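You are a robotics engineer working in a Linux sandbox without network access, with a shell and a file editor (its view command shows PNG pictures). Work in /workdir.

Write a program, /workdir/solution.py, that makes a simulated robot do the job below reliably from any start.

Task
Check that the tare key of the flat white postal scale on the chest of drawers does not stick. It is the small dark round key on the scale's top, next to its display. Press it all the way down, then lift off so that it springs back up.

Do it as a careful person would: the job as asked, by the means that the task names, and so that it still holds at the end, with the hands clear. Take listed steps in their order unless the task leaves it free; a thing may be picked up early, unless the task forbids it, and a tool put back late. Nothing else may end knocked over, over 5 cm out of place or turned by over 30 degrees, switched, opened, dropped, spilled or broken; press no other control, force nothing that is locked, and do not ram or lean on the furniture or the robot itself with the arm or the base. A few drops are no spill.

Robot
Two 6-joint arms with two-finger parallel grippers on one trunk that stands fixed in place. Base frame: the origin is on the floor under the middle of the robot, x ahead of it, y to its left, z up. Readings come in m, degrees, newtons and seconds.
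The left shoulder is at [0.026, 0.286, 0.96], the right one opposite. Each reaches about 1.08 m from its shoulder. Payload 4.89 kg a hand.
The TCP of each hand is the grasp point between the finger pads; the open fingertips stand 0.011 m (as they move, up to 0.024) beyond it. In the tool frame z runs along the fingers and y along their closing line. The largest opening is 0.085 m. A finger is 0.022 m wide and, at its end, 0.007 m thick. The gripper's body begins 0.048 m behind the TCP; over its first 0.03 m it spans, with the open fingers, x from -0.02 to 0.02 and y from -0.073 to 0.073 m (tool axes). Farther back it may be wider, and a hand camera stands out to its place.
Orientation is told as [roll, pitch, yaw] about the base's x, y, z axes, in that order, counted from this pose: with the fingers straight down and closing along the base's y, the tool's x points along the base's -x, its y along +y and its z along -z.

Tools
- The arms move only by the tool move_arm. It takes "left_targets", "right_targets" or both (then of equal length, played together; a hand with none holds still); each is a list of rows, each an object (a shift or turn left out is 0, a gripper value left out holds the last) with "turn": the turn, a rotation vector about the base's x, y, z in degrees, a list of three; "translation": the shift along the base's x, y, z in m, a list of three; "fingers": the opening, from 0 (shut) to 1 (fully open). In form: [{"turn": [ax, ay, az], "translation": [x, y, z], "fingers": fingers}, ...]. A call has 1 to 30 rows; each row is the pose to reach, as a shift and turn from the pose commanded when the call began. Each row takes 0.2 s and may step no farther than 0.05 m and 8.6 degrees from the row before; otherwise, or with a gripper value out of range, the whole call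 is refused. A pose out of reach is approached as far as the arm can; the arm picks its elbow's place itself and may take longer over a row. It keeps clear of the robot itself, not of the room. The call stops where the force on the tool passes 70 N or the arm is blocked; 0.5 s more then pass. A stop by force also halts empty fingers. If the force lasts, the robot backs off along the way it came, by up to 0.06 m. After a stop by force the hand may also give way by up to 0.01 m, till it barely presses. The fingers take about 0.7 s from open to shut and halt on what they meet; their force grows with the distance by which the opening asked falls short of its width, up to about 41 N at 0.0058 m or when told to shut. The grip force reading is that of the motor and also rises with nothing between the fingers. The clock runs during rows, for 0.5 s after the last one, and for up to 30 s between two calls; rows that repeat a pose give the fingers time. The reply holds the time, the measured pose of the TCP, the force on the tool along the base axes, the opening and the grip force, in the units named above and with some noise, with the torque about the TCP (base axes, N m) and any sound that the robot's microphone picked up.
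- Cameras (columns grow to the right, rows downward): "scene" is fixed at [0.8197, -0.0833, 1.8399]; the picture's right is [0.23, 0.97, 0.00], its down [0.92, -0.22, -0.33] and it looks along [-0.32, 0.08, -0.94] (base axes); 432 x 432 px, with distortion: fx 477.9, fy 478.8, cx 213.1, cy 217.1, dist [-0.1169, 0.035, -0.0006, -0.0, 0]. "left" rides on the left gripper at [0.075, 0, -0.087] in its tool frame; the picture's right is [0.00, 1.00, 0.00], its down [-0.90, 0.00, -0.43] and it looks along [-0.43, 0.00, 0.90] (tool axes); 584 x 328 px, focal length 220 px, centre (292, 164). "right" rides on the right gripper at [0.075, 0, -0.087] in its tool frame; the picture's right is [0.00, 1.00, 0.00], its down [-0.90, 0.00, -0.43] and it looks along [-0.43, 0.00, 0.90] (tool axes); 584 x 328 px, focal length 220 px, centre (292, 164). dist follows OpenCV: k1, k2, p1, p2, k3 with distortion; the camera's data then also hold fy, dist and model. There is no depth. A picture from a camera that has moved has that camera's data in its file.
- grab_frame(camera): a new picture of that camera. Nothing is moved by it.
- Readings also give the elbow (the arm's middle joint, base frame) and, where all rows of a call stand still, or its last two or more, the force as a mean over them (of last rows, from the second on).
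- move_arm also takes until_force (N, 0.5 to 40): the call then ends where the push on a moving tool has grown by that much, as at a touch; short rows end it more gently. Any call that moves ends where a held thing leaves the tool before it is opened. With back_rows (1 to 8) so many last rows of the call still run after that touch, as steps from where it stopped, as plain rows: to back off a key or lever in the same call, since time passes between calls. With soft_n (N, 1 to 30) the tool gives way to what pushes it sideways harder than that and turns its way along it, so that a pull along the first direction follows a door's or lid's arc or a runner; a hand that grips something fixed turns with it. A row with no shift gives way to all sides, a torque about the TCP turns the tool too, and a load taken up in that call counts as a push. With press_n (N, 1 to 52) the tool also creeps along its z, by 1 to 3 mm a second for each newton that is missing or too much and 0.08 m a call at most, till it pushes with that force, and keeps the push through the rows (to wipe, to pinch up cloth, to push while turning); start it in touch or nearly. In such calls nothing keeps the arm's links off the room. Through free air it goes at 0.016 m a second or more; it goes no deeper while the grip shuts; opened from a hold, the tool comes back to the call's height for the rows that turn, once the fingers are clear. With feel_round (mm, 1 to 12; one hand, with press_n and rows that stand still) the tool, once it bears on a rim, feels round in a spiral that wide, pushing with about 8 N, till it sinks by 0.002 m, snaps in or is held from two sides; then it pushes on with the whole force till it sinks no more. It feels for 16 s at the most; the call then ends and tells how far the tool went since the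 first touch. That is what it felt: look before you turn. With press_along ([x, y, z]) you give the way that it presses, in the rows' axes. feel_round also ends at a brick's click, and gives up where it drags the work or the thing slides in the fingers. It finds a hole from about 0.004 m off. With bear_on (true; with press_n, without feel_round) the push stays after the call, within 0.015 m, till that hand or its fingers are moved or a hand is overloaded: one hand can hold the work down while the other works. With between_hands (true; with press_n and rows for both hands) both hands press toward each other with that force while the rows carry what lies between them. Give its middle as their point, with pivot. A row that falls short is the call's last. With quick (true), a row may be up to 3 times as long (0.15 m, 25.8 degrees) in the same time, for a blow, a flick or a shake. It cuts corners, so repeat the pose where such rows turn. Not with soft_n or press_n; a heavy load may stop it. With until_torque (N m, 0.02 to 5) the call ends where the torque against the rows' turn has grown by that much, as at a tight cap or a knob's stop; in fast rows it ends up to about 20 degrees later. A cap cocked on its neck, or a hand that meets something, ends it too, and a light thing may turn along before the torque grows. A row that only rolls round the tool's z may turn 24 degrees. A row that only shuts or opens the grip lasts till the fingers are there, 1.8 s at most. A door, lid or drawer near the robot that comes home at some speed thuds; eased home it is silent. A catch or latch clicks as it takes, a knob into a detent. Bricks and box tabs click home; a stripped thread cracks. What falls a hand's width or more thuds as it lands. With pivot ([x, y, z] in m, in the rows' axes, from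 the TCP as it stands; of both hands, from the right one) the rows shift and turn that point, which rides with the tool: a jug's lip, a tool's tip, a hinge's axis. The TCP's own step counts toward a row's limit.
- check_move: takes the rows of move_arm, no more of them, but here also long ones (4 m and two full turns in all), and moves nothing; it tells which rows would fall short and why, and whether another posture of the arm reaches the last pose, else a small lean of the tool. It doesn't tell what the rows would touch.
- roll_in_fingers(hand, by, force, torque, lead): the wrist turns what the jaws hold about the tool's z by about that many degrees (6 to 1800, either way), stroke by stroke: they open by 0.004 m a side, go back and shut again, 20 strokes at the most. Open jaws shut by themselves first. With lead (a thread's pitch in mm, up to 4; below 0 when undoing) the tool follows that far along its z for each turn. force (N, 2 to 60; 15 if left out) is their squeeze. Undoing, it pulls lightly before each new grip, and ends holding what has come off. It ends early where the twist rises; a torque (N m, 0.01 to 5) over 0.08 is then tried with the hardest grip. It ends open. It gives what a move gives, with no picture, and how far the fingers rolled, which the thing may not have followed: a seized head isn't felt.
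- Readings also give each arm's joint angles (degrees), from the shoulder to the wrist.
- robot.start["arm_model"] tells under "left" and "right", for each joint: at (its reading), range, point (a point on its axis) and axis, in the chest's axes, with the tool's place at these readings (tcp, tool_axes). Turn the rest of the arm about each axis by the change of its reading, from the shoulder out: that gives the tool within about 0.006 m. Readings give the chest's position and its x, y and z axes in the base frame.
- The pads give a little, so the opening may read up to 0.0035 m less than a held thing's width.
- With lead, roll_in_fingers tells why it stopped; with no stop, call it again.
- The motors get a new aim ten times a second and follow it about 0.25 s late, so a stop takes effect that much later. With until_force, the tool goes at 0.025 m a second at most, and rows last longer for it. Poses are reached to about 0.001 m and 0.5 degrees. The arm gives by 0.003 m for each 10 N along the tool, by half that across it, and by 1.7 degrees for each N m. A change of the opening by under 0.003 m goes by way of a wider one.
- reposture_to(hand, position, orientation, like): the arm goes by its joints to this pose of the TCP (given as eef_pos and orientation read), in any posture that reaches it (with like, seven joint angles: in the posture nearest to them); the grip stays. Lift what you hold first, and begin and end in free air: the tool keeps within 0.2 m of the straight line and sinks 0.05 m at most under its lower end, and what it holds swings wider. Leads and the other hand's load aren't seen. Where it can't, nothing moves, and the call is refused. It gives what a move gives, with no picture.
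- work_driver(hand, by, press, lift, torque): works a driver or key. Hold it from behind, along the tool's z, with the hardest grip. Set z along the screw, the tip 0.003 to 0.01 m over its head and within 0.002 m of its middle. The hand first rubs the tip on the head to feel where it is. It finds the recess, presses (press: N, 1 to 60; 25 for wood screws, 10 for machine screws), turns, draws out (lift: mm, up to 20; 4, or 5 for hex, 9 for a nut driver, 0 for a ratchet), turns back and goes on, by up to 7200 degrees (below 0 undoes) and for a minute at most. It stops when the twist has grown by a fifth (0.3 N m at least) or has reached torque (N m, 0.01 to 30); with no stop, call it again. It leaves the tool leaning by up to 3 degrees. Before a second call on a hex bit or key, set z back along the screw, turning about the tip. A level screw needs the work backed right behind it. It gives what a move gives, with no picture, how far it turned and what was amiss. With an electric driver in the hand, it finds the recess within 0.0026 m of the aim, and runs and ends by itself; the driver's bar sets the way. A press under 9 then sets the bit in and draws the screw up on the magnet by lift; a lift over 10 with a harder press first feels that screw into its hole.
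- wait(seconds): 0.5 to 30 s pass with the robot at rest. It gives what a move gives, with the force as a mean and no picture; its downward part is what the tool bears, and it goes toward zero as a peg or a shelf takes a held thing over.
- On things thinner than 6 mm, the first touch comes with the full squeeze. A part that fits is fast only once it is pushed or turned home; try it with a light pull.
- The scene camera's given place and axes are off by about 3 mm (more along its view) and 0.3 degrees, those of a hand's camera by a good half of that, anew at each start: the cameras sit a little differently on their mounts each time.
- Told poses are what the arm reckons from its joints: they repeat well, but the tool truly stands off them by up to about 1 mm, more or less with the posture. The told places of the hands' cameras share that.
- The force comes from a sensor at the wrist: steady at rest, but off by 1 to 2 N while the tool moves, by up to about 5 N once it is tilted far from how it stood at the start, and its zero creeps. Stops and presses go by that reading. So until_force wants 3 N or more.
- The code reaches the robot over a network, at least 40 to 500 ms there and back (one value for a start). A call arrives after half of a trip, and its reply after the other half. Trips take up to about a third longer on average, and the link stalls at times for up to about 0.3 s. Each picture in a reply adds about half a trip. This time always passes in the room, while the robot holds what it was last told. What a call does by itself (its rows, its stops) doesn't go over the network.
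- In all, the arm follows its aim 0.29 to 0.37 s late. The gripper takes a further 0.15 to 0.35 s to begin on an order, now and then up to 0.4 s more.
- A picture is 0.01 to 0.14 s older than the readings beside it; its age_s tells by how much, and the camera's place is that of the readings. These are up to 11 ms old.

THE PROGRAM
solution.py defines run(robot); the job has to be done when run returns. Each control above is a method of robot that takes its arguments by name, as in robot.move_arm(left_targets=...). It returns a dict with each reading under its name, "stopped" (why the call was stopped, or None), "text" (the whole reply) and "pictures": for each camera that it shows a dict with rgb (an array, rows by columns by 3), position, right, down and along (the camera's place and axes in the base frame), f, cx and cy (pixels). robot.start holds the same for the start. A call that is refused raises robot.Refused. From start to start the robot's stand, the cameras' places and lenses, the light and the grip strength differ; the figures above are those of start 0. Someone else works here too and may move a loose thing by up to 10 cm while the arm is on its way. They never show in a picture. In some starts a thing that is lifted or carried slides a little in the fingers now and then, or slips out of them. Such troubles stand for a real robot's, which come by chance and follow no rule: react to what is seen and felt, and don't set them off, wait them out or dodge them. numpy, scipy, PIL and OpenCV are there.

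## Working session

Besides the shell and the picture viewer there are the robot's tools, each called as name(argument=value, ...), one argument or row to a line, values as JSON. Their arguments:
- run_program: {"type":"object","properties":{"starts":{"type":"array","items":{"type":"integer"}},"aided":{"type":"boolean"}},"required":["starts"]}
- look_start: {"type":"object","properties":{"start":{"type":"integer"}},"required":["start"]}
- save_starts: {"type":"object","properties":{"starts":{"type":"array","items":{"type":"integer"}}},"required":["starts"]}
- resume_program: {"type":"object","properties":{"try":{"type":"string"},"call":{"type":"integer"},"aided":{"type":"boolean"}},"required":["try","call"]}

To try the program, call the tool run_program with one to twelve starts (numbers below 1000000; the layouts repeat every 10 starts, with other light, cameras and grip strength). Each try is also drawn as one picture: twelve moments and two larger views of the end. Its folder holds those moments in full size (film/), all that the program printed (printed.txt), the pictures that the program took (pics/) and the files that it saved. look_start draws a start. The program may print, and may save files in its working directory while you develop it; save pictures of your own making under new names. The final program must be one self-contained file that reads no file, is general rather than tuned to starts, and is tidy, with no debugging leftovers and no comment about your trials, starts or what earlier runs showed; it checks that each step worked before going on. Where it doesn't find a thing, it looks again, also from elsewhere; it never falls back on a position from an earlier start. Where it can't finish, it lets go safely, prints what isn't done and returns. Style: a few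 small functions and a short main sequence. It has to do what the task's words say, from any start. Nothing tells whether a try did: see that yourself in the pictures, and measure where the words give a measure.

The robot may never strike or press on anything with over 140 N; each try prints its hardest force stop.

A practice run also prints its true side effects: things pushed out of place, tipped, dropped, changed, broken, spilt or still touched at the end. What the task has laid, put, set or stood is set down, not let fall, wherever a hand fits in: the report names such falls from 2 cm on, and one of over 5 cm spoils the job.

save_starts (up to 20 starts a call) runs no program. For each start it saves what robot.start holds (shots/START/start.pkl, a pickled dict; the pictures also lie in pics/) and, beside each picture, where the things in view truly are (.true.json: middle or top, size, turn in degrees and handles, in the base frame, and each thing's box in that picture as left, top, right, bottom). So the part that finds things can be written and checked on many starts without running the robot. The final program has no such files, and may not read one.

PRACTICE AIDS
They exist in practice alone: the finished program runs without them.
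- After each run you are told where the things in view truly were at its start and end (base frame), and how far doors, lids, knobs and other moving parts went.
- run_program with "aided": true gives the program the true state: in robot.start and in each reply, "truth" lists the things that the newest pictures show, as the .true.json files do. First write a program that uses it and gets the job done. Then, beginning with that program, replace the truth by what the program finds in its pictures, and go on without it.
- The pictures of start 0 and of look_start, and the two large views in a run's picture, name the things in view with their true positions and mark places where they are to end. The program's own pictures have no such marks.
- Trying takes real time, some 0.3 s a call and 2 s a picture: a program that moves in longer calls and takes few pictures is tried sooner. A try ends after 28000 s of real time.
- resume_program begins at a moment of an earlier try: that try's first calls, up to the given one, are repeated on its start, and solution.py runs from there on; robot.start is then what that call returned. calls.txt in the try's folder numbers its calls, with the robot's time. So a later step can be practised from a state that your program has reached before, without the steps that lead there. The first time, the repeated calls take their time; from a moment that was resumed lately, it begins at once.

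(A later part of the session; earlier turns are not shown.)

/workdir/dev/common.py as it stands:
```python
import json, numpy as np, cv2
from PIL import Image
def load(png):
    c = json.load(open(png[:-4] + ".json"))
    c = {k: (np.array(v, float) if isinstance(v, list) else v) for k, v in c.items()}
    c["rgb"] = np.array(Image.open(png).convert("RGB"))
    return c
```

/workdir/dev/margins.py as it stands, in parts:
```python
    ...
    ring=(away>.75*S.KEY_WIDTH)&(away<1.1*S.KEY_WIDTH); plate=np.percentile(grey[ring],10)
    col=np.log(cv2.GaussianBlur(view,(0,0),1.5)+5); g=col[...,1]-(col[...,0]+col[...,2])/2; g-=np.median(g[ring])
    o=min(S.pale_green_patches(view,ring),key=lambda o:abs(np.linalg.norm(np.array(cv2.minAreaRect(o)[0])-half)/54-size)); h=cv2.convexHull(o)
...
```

run_program(
  starts=[40010,51231,62452,73673,84894,95115,106336,117557,128778,139999,250003,361228],
)

```text
start 40010: the program ran to its end; ended at 50 s after 43 calls; force stops 0; side effects: none; picture: runs/012_start40010/film.png
truly, at the start (base frame, m): postal scale tare button middle [0.824, 0.065, 0.969], slid to -0.0 (shut 0.0, open 0.002)
truly, at the end (base frame, m): postal scale tare button middle [0.824, 0.065, 0.969], slid to -0.0 (shut 0.0, open 0.002)
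truly, parts that move: postal scale tare button slides from 0 (shut) to 2 (open) mm: -0 at the start, -0 to 2 on the way, -0 at the end; top craft chest drawer slides from 0 (shut) to 343 (open) mm: 0 at the start, 0 to 0 on the way, 0 at the end; second craft chest drawer slides from 0 (shut) to 343 (open) mm: 0 at the start, 0 to 0 on the way, 0 at the end
The key is down on its stop under 6.5 N and has clicked.
The tare key went all the way down and sprang back up: it does not stick.
Done.

start 51231: the program ran to its end; ended at 51 s after 43 calls; force stops 0; side effects: none; picture: runs/012_start51231/film.png
truly, at the start (base frame, m): postal scale tare button middle [0.874, 0.015, 0.969], slid to -0.0 (shut 0.0, open 0.002)
truly, at the end (base frame, m): postal scale tare button middle [0.874, 0.015, 0.969], slid to -0.0 (shut 0.0, open 0.002)
truly, parts that move: postal scale tare button slides from 0 (shut) to 2 (open) mm: -0 at the start, -0 to 2 on the way, -0 at the end; top craft chest drawer slides from 0 (shut) to 343 (open) mm: 0 at the start, 0 to 0 on the way, 0 at the end; second craft chest drawer slides from 0 (shut) to 343 (open) mm: 0 at the start, 0 to 0 on the way, 0 at the end
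The key is down on its stop under 7.1 N and has clicked.
The tare key went all the way down and sprang back up: it does not stick.
Done.

start 62452: the program ran to its end; ended at 48 s after 42 calls; force stops 0; side effects: none; picture: runs/012_start62452/film.png
truly, at the start (base frame, m): postal scale tare button middle [0.824, 0.015, 0.969], slid to -0.0 (shut 0.0, open 0.002); ceramic drying tile middle [0.56, 0.46, 0.763], turned -90.0 degrees
truly, at the end (base frame, m): postal scale tare button middle [0.824, 0.015, 0.969], slid to -0.0 (shut 0.0, open 0.002); ceramic drying tile middle [0.56, 0.46, 0.763], turned -90.0 degrees
truly, parts that move: postal scale tare button slides from 0 (shut) to 2 (open) mm: -0 at the start, -0 to 2 on the way, -0 at the end; top craft chest drawer slides from 0 (shut) to 343 (open) mm: 0 at the start, 0 to 0 on the way, 0 at the end; second craft chest drawer slides from 0 (shut) to 343 (open) mm: 0 at the start, 0 to 0 on the way, 0 at the end
The key is down on its stop under 7.0 N and has clicked.
The tare key went all the way down and sprang back up: it does not stick.
Done.

start 73673: the program ran to its end; ended at 55 s after 47 calls; force stops 0; side effects: none; picture: runs/012_start73673/film.png
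truly, at the start (base frame, m): postal scale tare button middle [0.824, 0.065, 0.969], slid to -0.0 (shut 0.0, open 0.002); ceramic drying tile middle [0.56, 0.51, 0.763], turned -90.0 degrees; postal scale middle [0.91, 0.12, 0.959], turned -90.0 degrees
truly, at the end (base frame, m): postal scale tare button middle [0.824, 0.065, 0.969], slid to -0.0 (shut 0.0, open 0.002); ceramic drying tile middle [0.56, 0.51, 0.763], turned -90.0 degrees; postal scale middle [0.91, 0.12, 0.959], turned -90.0 degrees
truly, parts that move: postal scale tare button slides from 0 (shut) to 2 (open) mm: -0 at the start, -0 to 2 on the way, -0 at the end; top craft chest drawer slides from 0 (shut) to 343 (open) mm: 0 at the start, 0 to 0 on the way, 0 at the end; second craft chest drawer slides from 0 (shut) to 343 (open) mm: 0 at the start, 0 to 0 on the way, 0 at the end
The key is down on its stop under 7.5 N and has clicked.
The tare key went all the way down and sprang back up: it does not stick.
Done.

start 84894: the program ran to its end; ended at 51 s after 45 calls; force stops 0; side effects: none; picture: runs/012_start84894/film.png
truly, at the start (base frame, m): postal scale tare button middle [0.874, 0.015, 0.969], slid to -0.0 (shut 0.0, open 0.002)
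truly, at the end (base frame, m): postal scale tare button middle [0.874, 0.015, 0.969], slid to -0.0 (shut 0.0, open 0.002)
truly, parts that move: postal scale tare button slides from 0 (shut) to 2 (open) mm: -0 at the start, -0 to 2 on the way, -0 at the end; top craft chest drawer slides from 0 (shut) to 343 (open) mm: 0 at the start, 0 to 0 on the way, 0 at the end; second craft chest drawer slides from 0 (shut) to 343 (open) mm: 0 at the start, 0 to 0 on the way, 0 at the end
The key is down on its stop under 7.3 N and has clicked.
The tare key went all the way down and sprang back up: it does not stick.
Done.

start 95115: the program ran to its end; ended at 53 s after 44 calls; force stops 0; side effects: none; picture: runs/012_start95115/film.png
truly, at the start (base frame, m): postal scale tare button middle [0.824, 0.015, 0.969], slid to -0.0 (shut 0.0, open 0.002)
truly, at the end (base frame, m): postal scale tare button middle [0.824, 0.015, 0.969], slid to -0.0 (shut 0.0, open 0.002)
truly, parts that move: postal scale tare button slides from 0 (shut) to 2 (open) mm: -0 at the start, -0 to 2 on the way, -0 at the end; top craft chest drawer slides from 0 (shut) to 343 (open) mm: 0 at the start, 0 to 0 on the way, 0 at the end; second craft chest drawer slides from 0 (shut) to 343 (open) mm: 0 at the start, 0 to 0 on the way, 0 at the end
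The key is down on its stop under 6.8 N and has clicked.
The tare key went all the way down and sprang back up: it does not stick.
Done.

start 106336: the program ran to its end; ended at 49 s after 38 calls; force stops 0; side effects: none; picture: runs/012_start106336/film.png
truly, at the start (base frame, m): postal scale tare button middle [0.824, 0.065, 0.969], slid to -0.0 (shut 0.0, open 0.002)
truly, at the end (base frame, m): postal scale tare button middle [0.824, 0.065, 0.969], slid to -0.0 (shut 0.0, open 0.002)
truly, parts that move: postal scale tare button slides from 0 (shut) to 2 (open) mm: -0 at the start, -0 to 2 on the way, -0 at the end; top craft chest drawer slides from 0 (shut) to 343 (open) mm: 0 at the start, 0 to 0 on the way, 0 at the end; second craft chest drawer slides from 0 (shut) to 343 (open) mm: 0 at the start, 0 to 0 on the way, 0 at the end
The key is down on its stop under 6.1 N and has clicked.
The tare key went all the way down and sprang back up: it does not stick.
Done.

start 117557: the program ran to its end; ended at 57 s after 43 calls; force stops 0; side effects: none; picture: runs/012_start117557/film.png
truly, at the start (base frame, m): postal scale tare button middle [0.874, 0.015, 0.969], slid to -0.0 (shut 0.0, open 0.002)
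truly, at the end (base frame, m): postal scale tare button middle [0.874, 0.015, 0.969], slid to -0.0 (shut 0.0, open 0.002)
truly, parts that move: postal scale tare button slides from 0 (shut) to 2 (open) mm: -0 at the start, -0 to 2 on the way, -0 at the end; top craft chest drawer slides from 0 (shut) to 343 (open) mm: 0 at the start, 0 to 0 on the way, 0 at the end; second craft chest drawer slides from 0 (shut) to 343 (open) mm: 0 at the start, 0 to 0 on the way, 0 at the end
The key is down on its stop under 6.6 N and has clicked.
The tare key went all the way down and sprang back up: it does not stick.
Done.

start 128778: the program ran to its end; ended at 59 s after 42 calls; force stops 0; side effects: none; picture: runs/012_start128778/film.png
truly, at the start (base frame, m): postal scale tare button middle [0.824, 0.015, 0.969], slid to -0.0 (shut 0.0, open 0.002)
truly, at the end (base frame, m): postal scale tare button middle [0.824, 0.015, 0.969], slid to -0.0 (shut 0.0, open 0.002)
truly, parts that move: postal scale tare button slides from 0 (shut) to 2 (open) mm: -0 at the start, -0 to 2 on the way, -0 at the end; top craft chest drawer slides from 0 (shut) to 343 (open) mm: 0 at the start, 0 to 0 on the way, 0 at the end; second craft chest drawer slides from 0 (shut) to 343 (open) mm: 0 at the start, 0 to 0 on the way, 0 at the end
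The key is down on its stop under 6.1 N and has clicked.
The tare key went all the way down and sprang back up: it does not stick.
Done.

start 139999: the program ran to its end; ended at 57 s after 41 calls; force stops 0; side effects: none; picture: runs/012_start139999/film.png
truly, at the start (base frame, m): postal scale tare button middle [0.824, 0.065, 0.969], slid to -0.0 (shut 0.0, open 0.002)
truly, at the end (base frame, m): postal scale tare button middle [0.824, 0.065, 0.969], slid to -0.0 (shut 0.0, open 0.002)
truly, parts that move: postal scale tare button slides from 0 (shut) to 2 (open) mm: -0 at the start, -0 to 2 on the way, -0 at the end; top craft chest drawer slides from 0 (shut) to 343 (open) mm: 0 at the start, 0 to 0 on the way, 0 at the end; second craft chest drawer slides from 0 (shut) to 343 (open) mm: 0 at the start, 0 to 0 on the way, 0 at the end
The key is down on its stop under 7.5 N and has clicked.
The tare key went all the way down and sprang back up: it does not stick.
Done.

start 250003: the program ran to its end; ended at 52 s after 42 calls; force stops 0; side effects: none; picture: runs/012_start250003/film.png
truly, at the start (base frame, m): postal scale tare button middle [0.824, 0.065, 0.969], slid to -0.0 (shut 0.0, open 0.002)
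truly, at the end (base frame, m): postal scale tare button middle [0.824, 0.065, 0.969], slid to -0.0 (shut 0.0, open 0.002)
truly, parts that move: postal scale tare button slides from 0 (shut) to 2 (open) mm: -0 at the start, -0 to 2 on the way, -0 at the end; top craft chest drawer slides from 0 (shut) to 343 (open) mm: 0 at the start, 0 to 0 on the way, 0 at the end; second craft chest drawer slides from 0 (shut) to 343 (open) mm: 0 at the start, 0 to 0 on the way, 0 at the end
The key is down on its stop under 7.8 N and has clicked.
The tare key went all the way down and sprang back up: it does not stick.
Done.

start 361228: the program ran to its end; ended at 67 s after 44 calls; force stops 0; side effects: none; picture: runs/012_start361228/film.png
truly, at the start (base frame, m): postal scale tare button middle [0.824, 0.015, 0.969], slid to -0.0 (shut 0.0, open 0.002)
truly, at the end (base frame, m): postal scale tare button middle [0.824, 0.015, 0.969], slid to -0.0 (shut 0.0, open 0.002)
truly, parts that move: postal scale tare button slides from 0 (shut) to 2 (open) mm: -0 at the start, -0 to 2 on the way, -0 at the end; top craft chest drawer slides from 0 (shut) to 343 (open) mm: 0 at the start, 0 to 0 on the way, 0 at the end; second craft chest drawer slides from 0 (shut) to 343 (open) mm: 0 at the start, 0 to 0 on the way, 0 at the end
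The key is down on its stop under 6.3 N and has clicked.
The tare key went all the way down and sprang back up: it does not stick.
Done.
```

run_program(
  starts=[470120,481341,592562,603783,714904,825125,836346,847567,958788,969909,777771,888886],
)

```text
start 470120: the program ran to its end; ended at 64 s after 48 calls; force stops 0; side effects: none; picture: runs/013_start470120/film.png
truly, at the start (base frame, m): postal scale tare button middle [0.824, 0.065, 0.969], slid to -0.0 (shut 0.0, open 0.002); craft rag middle [0.941, -0.337, 0.953], its own corners [[0.806, -0.198, 0.953], [0.802, -0.462, 0.954], [1.069, -0.469, 0.953], [1.072, -0.206, 0.954]], 100% lying open
truly, at the end (base frame, m): postal scale tare button middle [0.824, 0.065, 0.969], slid to -0.0 (shut 0.0, open 0.002); craft rag middle [0.941, -0.337, 0.953], its own corners [[0.806, -0.198, 0.953], [0.802, -0.462, 0.954], [1.069, -0.469, 0.953], [1.072, -0.206, 0.954]], 100% lying open
truly, parts that move: postal scale tare button slides from 0 (shut) to 2 (open) mm: -0 at the start, -0 to 2 on the way, -0 at the end; top craft chest drawer slides from 0 (shut) to 343 (open) mm: 0 at the start, 0 to 0 on the way, 0 at the end; second craft chest drawer slides from 0 (shut) to 343 (open) mm: 0 at the start, 0 to 0 on the way, 0 at the end
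The key is down on its stop under 8.3 N and has clicked.
The tare key went all the way down and sprang back up: it does not stick.
Done.

start 481341: the program ran to its end; ended at 51 s after 44 calls; force stops 0; side effects: none; picture: runs/013_start481341/film.png
truly, at the start (base frame, m): postal scale tare button middle [0.874, 0.015, 0.969], slid to -0.0 (shut 0.0, open 0.002)
truly, at the end (base frame, m): postal scale tare button middle [0.874, 0.015, 0.969], slid to -0.0 (shut 0.0, open 0.002)
truly, parts that move: postal scale tare button slides from 0 (shut) to 2 (open) mm: -0 at the start, -0 to 2 on the way, -0 at the end; top craft chest drawer slides from 0 (shut) to 343 (open) mm: 0 at the start, 0 to 0 on the way, 0 at the end; second craft chest drawer slides from 0 (shut) to 343 (open) mm: 0 at the start, 0 to 0 on the way, 0 at the end
The key is down on its stop under 6.4 N and has clicked.
The tare key went all the way down and sprang back up: it does not stick.
Done.

start 592562: the program ran to its end; ended at 58 s after 45 calls; force stops 0; side effects: none; picture: runs/013_start592562/film.png
truly, at the start (base frame, m): postal scale tare button middle [0.824, 0.015, 0.969], slid to -0.0 (shut 0.0, open 0.002); postal scale middle [0.91, 0.07, 0.959], turned -90.0 degrees
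truly, at the end (base frame, m): postal scale tare button middle [0.824, 0.015, 0.969], slid to -0.0 (shut 0.0, open 0.002); postal scale middle [0.91, 0.07, 0.959], turned -90.0 degrees
truly, parts that move: postal scale tare button slides from 0 (shut) to 2 (open) mm: -0 at the start, -0 to 2 on the way, -0 at the end; top craft chest drawer slides from 0 (shut) to 343 (open) mm: 0 at the start, 0 to 0 on the way, 0 at the end; second craft chest drawer slides from 0 (shut) to 343 (open) mm: 0 at the start, 0 to 0 on the way, 0 at the end
The key is down on its stop under 6.1 N and has clicked.
The tare key went all the way down and sprang back up: it does not stick.
Done.

start 603783: the program ran to its end; ended at 51 s after 41 calls; force stops 0; side effects: none; picture: runs/013_start603783/film.png
truly, at the start (base frame, m): postal scale tare button middle [0.824, 0.065, 0.969], slid to -0.0 (shut 0.0, open 0.002)
truly, at the end (base frame, m): postal scale tare button middle [0.824, 0.065, 0.969], slid to -0.0 (shut 0.0, open 0.002)
truly, parts that move: postal scale tare button slides from 0 (shut) to 2 (open) mm: -0 at the start, -0 to 2 on the way, -0 at the end; top craft chest drawer slides from 0 (shut) to 343 (open) mm: 0 at the start, 0 to 0 on the way, 0 at the end; second craft chest drawer slides from 0 (shut) to 343 (open) mm: 0 at the start, 0 to 0 on the way, 0 at the end
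The key is down on its stop under 6.1 N and has clicked.
The tare key went all the way down and sprang back up: it does not stick.
Done.

start 714904: the program ran to its end; ended at 44 s after 36 calls; force stops 0; side effects: none; picture: runs/013_start714904/film.png
truly, at the start (base frame, m): postal scale tare button middle [0.874, 0.015, 0.969], slid to -0.0 (shut 0.0, open 0.002)
truly, at the end (base frame, m): postal scale tare button middle [0.874, 0.015, 0.969], slid to -0.0 (shut 0.0, open 0.002)
truly, parts that move: postal scale tare button slides from 0 (shut) to 2 (open) mm: -0 at the start, -0 to 2 on the way, -0 at the end; top craft chest drawer slides from 0 (shut) to 343 (open) mm: 0 at the start, 0 to 0 on the way, 0 at the end; second craft chest drawer slides from 0 (shut) to 343 (open) mm: 0 at the start, 0 to 0 on the way, 0 at the end
The key is down on its stop under 6.2 N and has clicked.
The tare key went all the way down and sprang back up: it does not stick.
Done.

start 825125: the program ran to its end; ended at 59 s after 42 calls; force stops 0; side effects: none; picture: runs/013_start825125/film.png
truly, at the start (base frame, m): postal scale tare button middle [0.824, 0.015, 0.969], slid to -0.0 (shut 0.0, open 0.002)
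truly, at the end (base frame, m): postal scale tare button middle [0.824, 0.015, 0.969], slid to -0.0 (shut 0.0, open 0.002)
truly, parts that move: postal scale tare button slides from 0 (shut) to 2 (open) mm: -0 at the start, -0 to 2 on the way, -0 at the end; top craft chest drawer slides from 0 (shut) to 343 (open) mm: 0 at the start, 0 to 0 on the way, 0 at the end; second craft chest drawer slides from 0 (shut) to 343 (open) mm: 0 at the start, 0 to 0 on the way, 0 at the end
The key is down on its stop under 7.3 N and has clicked.
The tare key went all the way down and sprang back up: it does not stick.
Done.

start 836346: the program ran to its end; ended at 58 s after 43 calls; force stops 0; side effects: none; picture: runs/013_start836346/film.png
truly, at the start (base frame, m): postal scale tare button middle [0.824, 0.065, 0.969], slid to -0.0 (shut 0.0, open 0.002)
truly, at the end (base frame, m): postal scale tare button middle [0.824, 0.065, 0.969], slid to -0.0 (shut 0.0, open 0.002)
truly, parts that move: postal scale tare button slides from 0 (shut) to 2 (open) mm: -0 at the start, -0 to 2 on the way, -0 at the end; top craft chest drawer slides from 0 (shut) to 343 (open) mm: 0 at the start, 0 to 0 on the way, 0 at the end; second craft chest drawer slides from 0 (shut) to 343 (open) mm: 0 at the start, 0 to 0 on the way, 0 at the end
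The key is down on its stop under 7.8 N and has clicked.
The tare key went all the way down and sprang back up: it does not stick.
Done.

start 847567: the program ran to its end; ended at 58 s after 43 calls; force stops 0; side effects: none; picture: runs/013_start847567/film.png
truly, at the start (base frame, m): postal scale tare button middle [0.874, 0.015, 0.969], slid to -0.0 (shut 0.0, open 0.002)
truly, at the end (base frame, m): postal scale tare button middle [0.874, 0.015, 0.969], slid to -0.0 (shut 0.0, open 0.002)
truly, parts that move: postal scale tare button slides from 0 (shut) to 2 (open) mm: -0 at the start, -0 to 2 on the way, -0 at the end; top craft chest drawer slides from 0 (shut) to 343 (open) mm: 0 at the start, 0 to 0 on the way, 0 at the end; second craft chest drawer slides from 0 (shut) to 343 (open) mm: 0 at the start, 0 to 0 on the way, 0 at the end
The key is down on its stop under 7.2 N and has clicked.
The tare key went all the way down and sprang back up: it does not stick.
Done.

start 958788: the program ran to its end; ended at 46 s after 41 calls; force stops 0; side effects: none; picture: runs/013_start958788/film.png
truly, at the start (base frame, m): postal scale tare button middle [0.824, 0.015, 0.969], slid to -0.0 (shut 0.0, open 0.002)
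truly, at the end (base frame, m): postal scale tare button middle [0.824, 0.015, 0.969], slid to -0.0 (shut 0.0, open 0.002)
truly, parts that move: postal scale tare button slides from 0 (shut) to 2 (open) mm: -0 at the start, -0 to 2 on the way, -0 at the end; top craft chest drawer slides from 0 (shut) to 343 (open) mm: 0 at the start, 0 to 0 on the way, 0 at the end; second craft chest drawer slides from 0 (shut) to 343 (open) mm: 0 at the start, 0 to 0 on the way, 0 at the end
The key is down on its stop under 7.3 N and has clicked.
The tare key went all the way down and sprang back up: it does not stick.
Done.

start 969909: the program ran to its end; ended at 51 s after 40 calls; force stops 0; side effects: none; picture: runs/013_start969909/film.png
truly, at the start (base frame, m): postal scale tare button middle [0.824, 0.065, 0.969], slid to -0.0 (shut 0.0, open 0.002)
truly, at the end (base frame, m): postal scale tare button middle [0.824, 0.065, 0.969], slid to -0.0 (shut 0.0, open 0.002)
truly, parts that move: postal scale tare button slides from 0 (shut) to 2 (open) mm: -0 at the start, -0 to 2 on the way, -0 at the end; top craft chest drawer slides from 0 (shut) to 343 (open) mm: 0 at the start, 0 to 0 on the way, 0 at the end; second craft chest drawer slides from 0 (shut) to 343 (open) mm: 0 at the start, 0 to 0 on the way, 0 at the end
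The key is down on its stop under 6.5 N and has clicked.
The tare key went all the way down and sprang back up: it does not stick.
Done.

start 777771: the program ran to its end; ended at 49 s after 40 calls; force stops 0; side effects: none; picture: runs/013_start777771/film.png
truly, at the start (base frame, m): postal scale tare button middle [0.874, 0.015, 0.969], slid to -0.0 (shut 0.0, open 0.002)
truly, at the end (base frame, m): postal scale tare button middle [0.874, 0.015, 0.969], slid to -0.0 (shut 0.0, open 0.002)
truly, parts that move: postal scale tare button slides from 0 (shut) to 2 (open) mm: -0 at the start, -0 to 2 on the way, -0 at the end; top craft chest drawer slides from 0 (shut) to 343 (open) mm: 0 at the start, 0 to 0 on the way, 0 at the end; second craft chest drawer slides from 0 (shut) to 343 (open) mm: 0 at the start, 0 to 0 on the way, 0 at the end
The key is down on its stop under 7.1 N and has clicked.
The tare key went all the way down and sprang back up: it does not stick.
Done.

start 888886: the program ran to its end; ended at 48 s after 41 calls; force stops 0; side effects: none; picture: runs/013_start888886/film.png
truly, at the start (base frame, m): postal scale tare button middle [0.824, 0.065, 0.969], slid to -0.0 (shut 0.0, open 0.002); ceramic drying tile middle [0.56, 0.51, 0.763], turned -90.0 degrees
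truly, at the end (base frame, m): postal scale tare button middle [0.824, 0.065, 0.969], slid to -0.0 (shut 0.0, open 0.002); ceramic drying tile middle [0.56, 0.51, 0.763], turned -90.0 degrees
truly, parts that move: postal scale tare button slides from 0 (shut) to 2 (open) mm: -0 at the start, -0 to 2 on the way, -0 at the end; top craft chest drawer slides from 0 (shut) to 343 (open) mm: 0 at the start, 0 to 0 on the way, 0 at the end; second craft chest drawer slides from 0 (shut) to 343 (open) mm: 0 at the start, 0 to 0 on the way, 0 at the end
The key is down on its stop under 7.7 N and has clicked.
The tare key went all the way down and sprang back up: it does not stick.
Done.
```

```bash
cd /workdir; md5sum solution.py dev/final.py runs/013_start888886/solution.py; cat runs/01[123]_*/printed.txt | sed 's/under [0-9.]* N/under X N/' | sort | uniq -c; grep -ho 'under [0-9.]* N' runs/01[123]_*/printed.txt | sort | sed -n '1p;$p'
sed -i 's/(0,0),1.5)/(0,0),2.0)/' dev/margins.py; python3 dev/margins.py 'runs/01[123]*/pics/*.png'; cat solution.py
```

```text
75157be43384706e959c50c5d25118b4  solution.py
75157be43384706e959c50c5d25118b4  dev/final.py
75157be43384706e959c50c5d25118b4  runs/013_start888886/solution.py
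     36 Done.
     36 The key is down on its stop under X N and has clicked.
     36 The tare key went all the way down and sprang back up: it does not stick.
under 6.1 N
under 8.3 N
216
levels [2. 2. 3. 3. 3.] runs/011_start322/pics/003_left.png runs/011_start100/pics/000_scene.png
misfit<1 [0.04 0.11 0.22 0.48 0.53] runs/012_start139999/pics/008_left.png runs/012_start117557/pics/000_scene.png
size [0.92 0.93 1.03 1.17 1.19] runs/011_start544/pics/010_left.png runs/012_start117557/pics/000_scene.png
steep>.33 [0.55 0.56 0.64 1.   1.  ] runs/012_start40010/pics/010_left.png runs/012_start139999/pics/000_scene.png
contrast>1.4 [2.11 2.24 3.59 4.51 4.8 ] runs/012_start117557/pics/000_scene.png runs/013_start481341/pics/003_left.png
white>.35 [0.57 0.61 0.85 0.91 0.92] runs/011_start1099/pics/008_left.png runs/011_start3217/pics/003_left.png
solid>.7 [0.93 0.94 0.97 1.   1.  ] runs/013_start603783/pics/001_scene.png runs/012_start117557/pics/006_left.png
.035<green<.2 [0.04 0.05 0.07 0.07 0.08] runs/013_start836346/pics/010_left.png runs/013_start714904/pics/006_left.png
border>.35 [0.45 0.46 0.73 0.77 0.79] runs/013_start470120/pics/010_left.png runs/013_start592562/pics/003_left.png
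"""Press the postal scale's tare key all the way down and let it spring back up."""
import cv2
import numpy as np
from scipy.spatial.transform import Rotation

# The scale's face (m).
KEY_WIDTH = 0.0175
DISPLAY_LENGTH, DISPLAY_WIDTH = 0.057, 0.022
KEY_TO_DISPLAY = 0.054

# The robot (m, degrees).
SHOULDERS = {"left": np.array([0.026, 0.286, 0.96]), "right": np.array([0.026, -0.286, 0.96])}
TIP = np.array([-0.011, 0.0, -0.024])  # the shut fingertips' near edge, from the TCP of an unturned hand
LEAN = 35.0                            # forward lean: gives reach and keeps the key in the camera's view
LOOKOUTS = ((0.60, 0.15, 0), (0.70, 0.08, -10), (0.70, 0.22, 10))  # ahead, outward, heading

# Places of the fingertip as (ahead, left, up) from the key's middle, along the hand's heading (m).
STAND_OFF = (-0.14, 0.0, 0.15)
SIDE_VIEWS = ((-0.03, 0.04, 0.07), (-0.03, -0.04, 0.07))
HOVER = (0.0, 0.0, 0.025)
NEAR = (0.0, 0.0, 0.009)

# The press (m, N).
STEP, MOST_STEPS = 0.0007, 32
TOUCH_FORCE, FULL_FORCE, FORCE_LIMIT = 1.0, 6.0, 14.0
LEAST_STROKE = 0.00055

# Each attempt: whether it looks with the scene camera first, and whether it presses with the nearer hand.
ATTEMPTS = ((True, True), (False, True), (True, False), (False, False))


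class Trouble(Exception):
    """A step did not work."""


# ---------------------------------------------------------------- seeing

def optics(cam):
    """The camera's matrix, its distortion, and its axes as rows."""
    matrix = np.array([[cam["f"], 0, cam["cx"] - 0.5], [0, cam.get("fy", cam["f"]), cam["cy"] - 0.5], [0, 0, 1]])
    return matrix, np.array(cam.get("dist", np.zeros(5)), float), np.array([cam["right"], cam["down"], cam["along"]])


def dark_discs(cam, darkness):
    """Yield the middles of dark, level discs, each placed at the distance that makes it as wide as the key."""
    matrix, dist, axes = optics(cam)
    grey = cv2.GaussianBlur(cam["rgb"].astype(np.float32).mean(axis=2), (0, 0), 0.6) + 1
    shade = grey / cv2.morphologyEx(grey, cv2.MORPH_CLOSE, np.ones((45, 45), np.uint8))
    dark = np.uint8(cv2.resize(shade, None, fx=3, fy=3) < darkness)
    for outline in cv2.findContours(dark, cv2.RETR_LIST, cv2.CHAIN_APPROX_SIMPLE)[0]:
        hull = cv2.convexHull(outline)
        if not 100 < cv2.contourArea(hull) < 15000:
            continue
        flat = cv2.undistortPoints((hull - 1.0) / 3, matrix, dist).reshape(-1, 2)
        rays = np.c_[flat, np.ones(len(flat))] @ axes
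        if np.any(rays[:, 2] > -0.33 * np.linalg.norm(rays, axis=1)):  # too flat a view
            continue
        rim = np.float32(1000 * rays[:, :2] / -rays[:, 2:])  # in mm, on a level plane 1 m under the camera
        blob = cv2.moments(rim)
        radius = np.sqrt(blob["m00"] / np.pi)
        if radius > 0.75 * cv2.minEnclosingCircle(rim)[1]:
            middle = np.array([blob["m10"] / blob["m00"], blob["m01"] / blob["m00"], -1000])
            yield cam["position"] + middle * KEY_WIDTH / (2 * radius)


def top_view(cam, point, half):
    """The level plane round the point as seen from above, 1 mm a pixel; rows run along x, columns along y."""
    matrix, dist, axes = optics(cam)
    x, y, z = (point - cam["position"]) * 1000
    view = np.array([[-z, 0, half - y], [0, -z, half - x], [0, 0, 1]])
    turn = np.array([[0, 1, 0], [1, 0, 0], [0, 0, -1]]) @ axes.T
    maps = cv2.initUndistortRectifyMap(matrix, dist, turn, view, (2 * half + 1,) * 2, cv2.CV_32FC1)
    return cv2.remap(cam["rgb"], *maps, cv2.INTER_LINEAR).astype(np.float32)


def pale_green_patches(view, ring):
    """Yield the outlines of solid, pale green patches wholly surrounded by white like that of the ring."""
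    grey = view.mean(axis=2)
    colour = np.log(cv2.GaussianBlur(view, (0, 0), 2.0) + 5)
    green = colour[..., 1] - (colour[..., 0] + colour[..., 2]) / 2
    green -= np.median(green[ring])
    mask = cv2.morphologyEx(np.uint8(green > 0.028), cv2.MORPH_OPEN, np.ones((3, 3), np.uint8))
    for outline in cv2.findContours(mask, cv2.RETR_EXTERNAL, cv2.CHAIN_APPROX_SIMPLE)[0]:
        hull = cv2.convexHull(outline)
        if cv2.contourArea(outline) > max(400, 0.7 * cv2.contourArea(hull)):
            inside, border = (cv2.drawContours(np.zeros_like(mask), [hull], 0, 1, pen) > 0 for pen in (-1, 8))
            if np.median(green[inside]) < 0.2 and np.percentile(grey[border], 5) > 0.32 * np.median(grey[ring]):
                yield outline


def display_fits(cam, point, half=115):
    """If the disc lies on white, yield (misfit, seen size over true size) for what looks like the display beside it."""
    view = top_view(cam, point, half)
    grey = view.mean(axis=2)
    away = np.hypot(*np.mgrid[-half:half + 1, -half:half + 1]) / 1000
    ring = (away > 0.75 * KEY_WIDTH) & (away < 1.1 * KEY_WIDTH)
    plate = np.percentile(grey[ring], 10)
    if plate < 1.4 * np.median(grey[away < 0.45 * KEY_WIDTH]) or plate < 0.35 * np.percentile(cam["rgb"], 95):
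        return
    for outline in pale_green_patches(view, ring):
        offset = np.array(cv2.minAreaRect(outline)[0]) - half
        distance = max(np.linalg.norm(offset), 1.0)
        size = distance / 1000 / KEY_TO_DISPLAY
        along, across = np.array([offset, [-offset[1], offset[0]]]) / distance @ outline[:, 0].T / 1000 / size
        misfit = max(abs(size - 1) / 0.35, abs(np.ptp(along) / DISPLAY_LENGTH - 1) / 0.25,
                     abs(np.ptp(across) / DISPLAY_WIDTH - 1) / 0.45)
        if misfit < 1:
            yield misfit, size


def find_key(cam):
    """The key's middle from one picture, or None. Its direction is exact, its distance only rough."""
    for darkness in (0.58, 0.45, 0.7):
        found = [(*fit, point) for point in dark_discs(cam, darkness) for fit in display_fits(cam, point)]
        if found:
            _, size, point = min(found, key=lambda fit: fit[0])
            return cam["position"] + (point - cam["position"]) / size
    return None


def triangulate(sightings):
    """The point where the lines of sight (eye, rough point) meet, or None if they disagree."""
    lines = [(np.eye(3) - np.outer(p - eye, p - eye) / np.sum((p - eye) ** 2), eye) for eye, p in sightings]
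    point = np.linalg.solve(sum(across for across, _ in lines), sum(across @ eye for across, eye in lines))
    miss = max(np.linalg.norm(across @ (point - eye)) for across, eye in lines)
    spread = max(np.linalg.norm(rough - point) for _, rough in sightings)
    return point if miss < 0.0015 and spread < 0.015 else None


# ---------------------------------------------------------------- moving

class Hand:
    """One hand with its fingers shut, steered by the edge of its fingertips that is lowest as it leans."""

    def __init__(self, robot, side):
        self.robot, self.side, self.reply = robot, side, robot.start
        self.home = self.tip(), self.turn()
        self.heading = 0.0

    def turn(self):
        return Rotation.from_euler("xyz", self.reply[self.side + "_orientation"], degrees=True)

    def tip(self):
        return self.reply[self.side + "_eef_pos"] + self.turn().apply(TIP)

    def feel(self):
        """The fingertip's height and the upward force on it."""
        return self.tip()[2], self.reply[self.side + "_wrist_force"][2]

    def play(self, rows, **options):
        self.reply = self.robot.move_arm(**{self.side + "_targets": rows}, **options)
        if self.reply["stopped"]:
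            raise Trouble(f"the {self.side} hand was stopped: {self.reply['stopped']}")

    def rise(self, height):
        """Take one short step straight up (or down) and settle."""
        self.play([{"translation": [0.0, 0.0, height]}] * 2)

    def go(self, tip, turn=None, **options):
        """Move straight to a pose in free air, leaning along the heading unless a turn is given."""
        if turn is None:
            turn = Rotation.from_euler("xyz", [0, -LEAN, self.heading], degrees=True)
        shift = tip - turn.apply(TIP) - self.reply[self.side + "_eef_pos"]
        spin = (turn * self.turn().inv()).as_rotvec(degrees=True)
        count = int(max(np.linalg.norm(shift) / 0.03, np.linalg.norm(spin) / 6)) + 2
        parts = [*np.linspace(0, 1, count + 1)[1:], 1.0]
        self.play([{"translation": (shift * part).tolist(), "turn": (spin * part).tolist(), "fingers": 0.0}
                   for part in parts], **options)
        miss = np.linalg.norm(self.tip() - tip)
        if miss > 0.004:
            raise Trouble(f"the {self.side} hand ended {miss * 1000:.0f} mm from its aim")

    def go_by(self, point, offset, **options):
        """Move to an offset from the point, leaning toward the point as seen from the shoulder."""
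        x, y, _ = point - SHOULDERS[self.side]
        self.heading = np.degrees(np.arctan2(y, x))
        self.go(point + Rotation.from_euler("z", self.heading, degrees=True).apply(offset), **options)

    def withdraw(self):
        """Lift clear and go back to where the hand began. Tells whether it got there."""
        try:
            if self.tip()[2] < self.home[0][2] - 0.08:
                self.rise(0.03)
            if np.linalg.norm(self.tip() - self.home[0]) > 0.01:
                self.go(*self.home)
            return True
        except (Trouble, self.robot.Refused) as trouble:
            print("Could not withdraw fully:", trouble)
            return False


# ---------------------------------------------------------------- the job

def picture(robot, camera):
    return robot.grab_frame(camera=camera)["pictures"][camera]


def views(robot, hands, scene_first):
    """Yield pictures of the space ahead, from the scene camera and from each hand held out at several places."""
    if scene_first:
        yield picture(robot, "scene")
    for hand in hands:
        outward = np.sign(SHOULDERS[hand.side][1])
        for ahead, aside, heading in LOOKOUTS:
            hand.heading = heading * outward
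            hand.go(np.array([ahead, aside * outward, hand.home[0][2]]))
            yield picture(robot, hand.side)
        hand.withdraw()
        yield picture(robot, "scene")


def search(robot, hands, scene_first):
    """The rough place of the key."""
    for cam in views(robot, hands, scene_first):
        key = find_key(cam)
        if key is not None:
            return key
    raise Trouble("no camera shows the tare key")


def choose(hands, key, nearer):
    """The hand nearer to the key, or else the farther one, with its fellow out of the way."""
    hand, other = sorted(hands, key=lambda h: np.linalg.norm(key - SHOULDERS[h.side]), reverse=not nearer)
    if not other.withdraw():
        raise Trouble(f"the {other.side} hand is in the way")
    return hand


def sight(hand, key, offset):
    """Look from an offset to where the key is thought to be; gives the line of sight (eye, rough point)."""
    hand.go_by(key, offset)
    for _ in range(2):
        cam = picture(hand.robot, hand.side)
        seen = find_key(cam)
        if seen is not None:
            return np.array(cam["position"]), seen
    raise Trouble("the hand's camera does not show the tare key")


def aim(hand, key):
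    """Measure the key from both sides and confirm it from just above; begin anew if it has moved meanwhile."""
    for _ in range(3):
        _, key = sight(hand, key, STAND_OFF)
        sightings = [sight(hand, key, offset) for offset in SIDE_VIEWS]
        key = triangulate(sightings)
        if key is not None:
            sightings.append(sight(hand, key, HOVER))
            key = triangulate(sightings)
        if key is not None:
            return key
        _, key = sightings[-1]
    raise Trouble("the views of the key do not agree")


def stroke(trace):
    """How far up the key pushed on the fingertip, from readings (height, force) that run from its stop into the air."""
    heights, forces = np.array(trace).T
    pushed = np.logical_and.accumulate(forces - forces[-3:].mean() > TOUCH_FORCE)
    return heights[pushed].max(initial=heights[0]) - heights[0]


def press(hand, key):
    """Push down in short steps until the key has given way and stands hard on its stop."""
    trace, clicked = [hand.feel()], False
    hand.go_by(key, NEAR, until_force=FULL_FORCE)
    trace.append(hand.feel())
    for _ in range(MOST_STEPS):
        hand.rise(-STEP)
        trace.append(hand.feel())
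        clicked = clicked or "click" in hand.reply["text"]
        push, sunk = trace[-1][1] - trace[0][1], trace[-3][0] - trace[-1][0]
        if push > FULL_FORCE and sunk < STEP / 2:
            if not clicked and stroke(trace[::-1]) < LEAST_STROKE:
                raise Trouble("nothing gave way under the fingertip")
            print(f"The key is down on its stop under {push:.1f} N" + (" and has clicked." if clicked else "."))
            return
        if push > FORCE_LIMIT:
            break
    raise Trouble("the fingertip met no firm stop")


def release(hand):
    """Lift off in short steps, feeling that the key follows the fingertip up."""
    trace = [hand.feel()]
    while trace[-1][0] - trace[0][0] < 0.005 and len(trace) < MOST_STEPS:
        hand.rise(STEP)
        trace.append(hand.feel())
    if stroke(trace) < LEAST_STROKE:
        raise Trouble("the key was not felt to spring back")


def run(robot):
    hands = [Hand(robot, side) for side in SHOULDERS]
    for scene_first, nearer in ATTEMPTS:
        try:
            key = search(robot, hands, scene_first)
            hand = choose(hands, key, nearer)
            key = aim(hand, key)
            press(hand, key)
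            release(hand)
        except (Trouble, robot.Refused) as trouble:
            print("This attempt failed:", trouble)
            for hand in hands:
                hand.withdraw()
        else:
            print("The tare key went all the way down and sprang back up: it does not stick.")
            print("Done." if hand.withdraw() else "Not done: the hand is not back at rest.")
            return
    print("Not done: the tare key was not confirmed to go all the way down and spring back up.")
```

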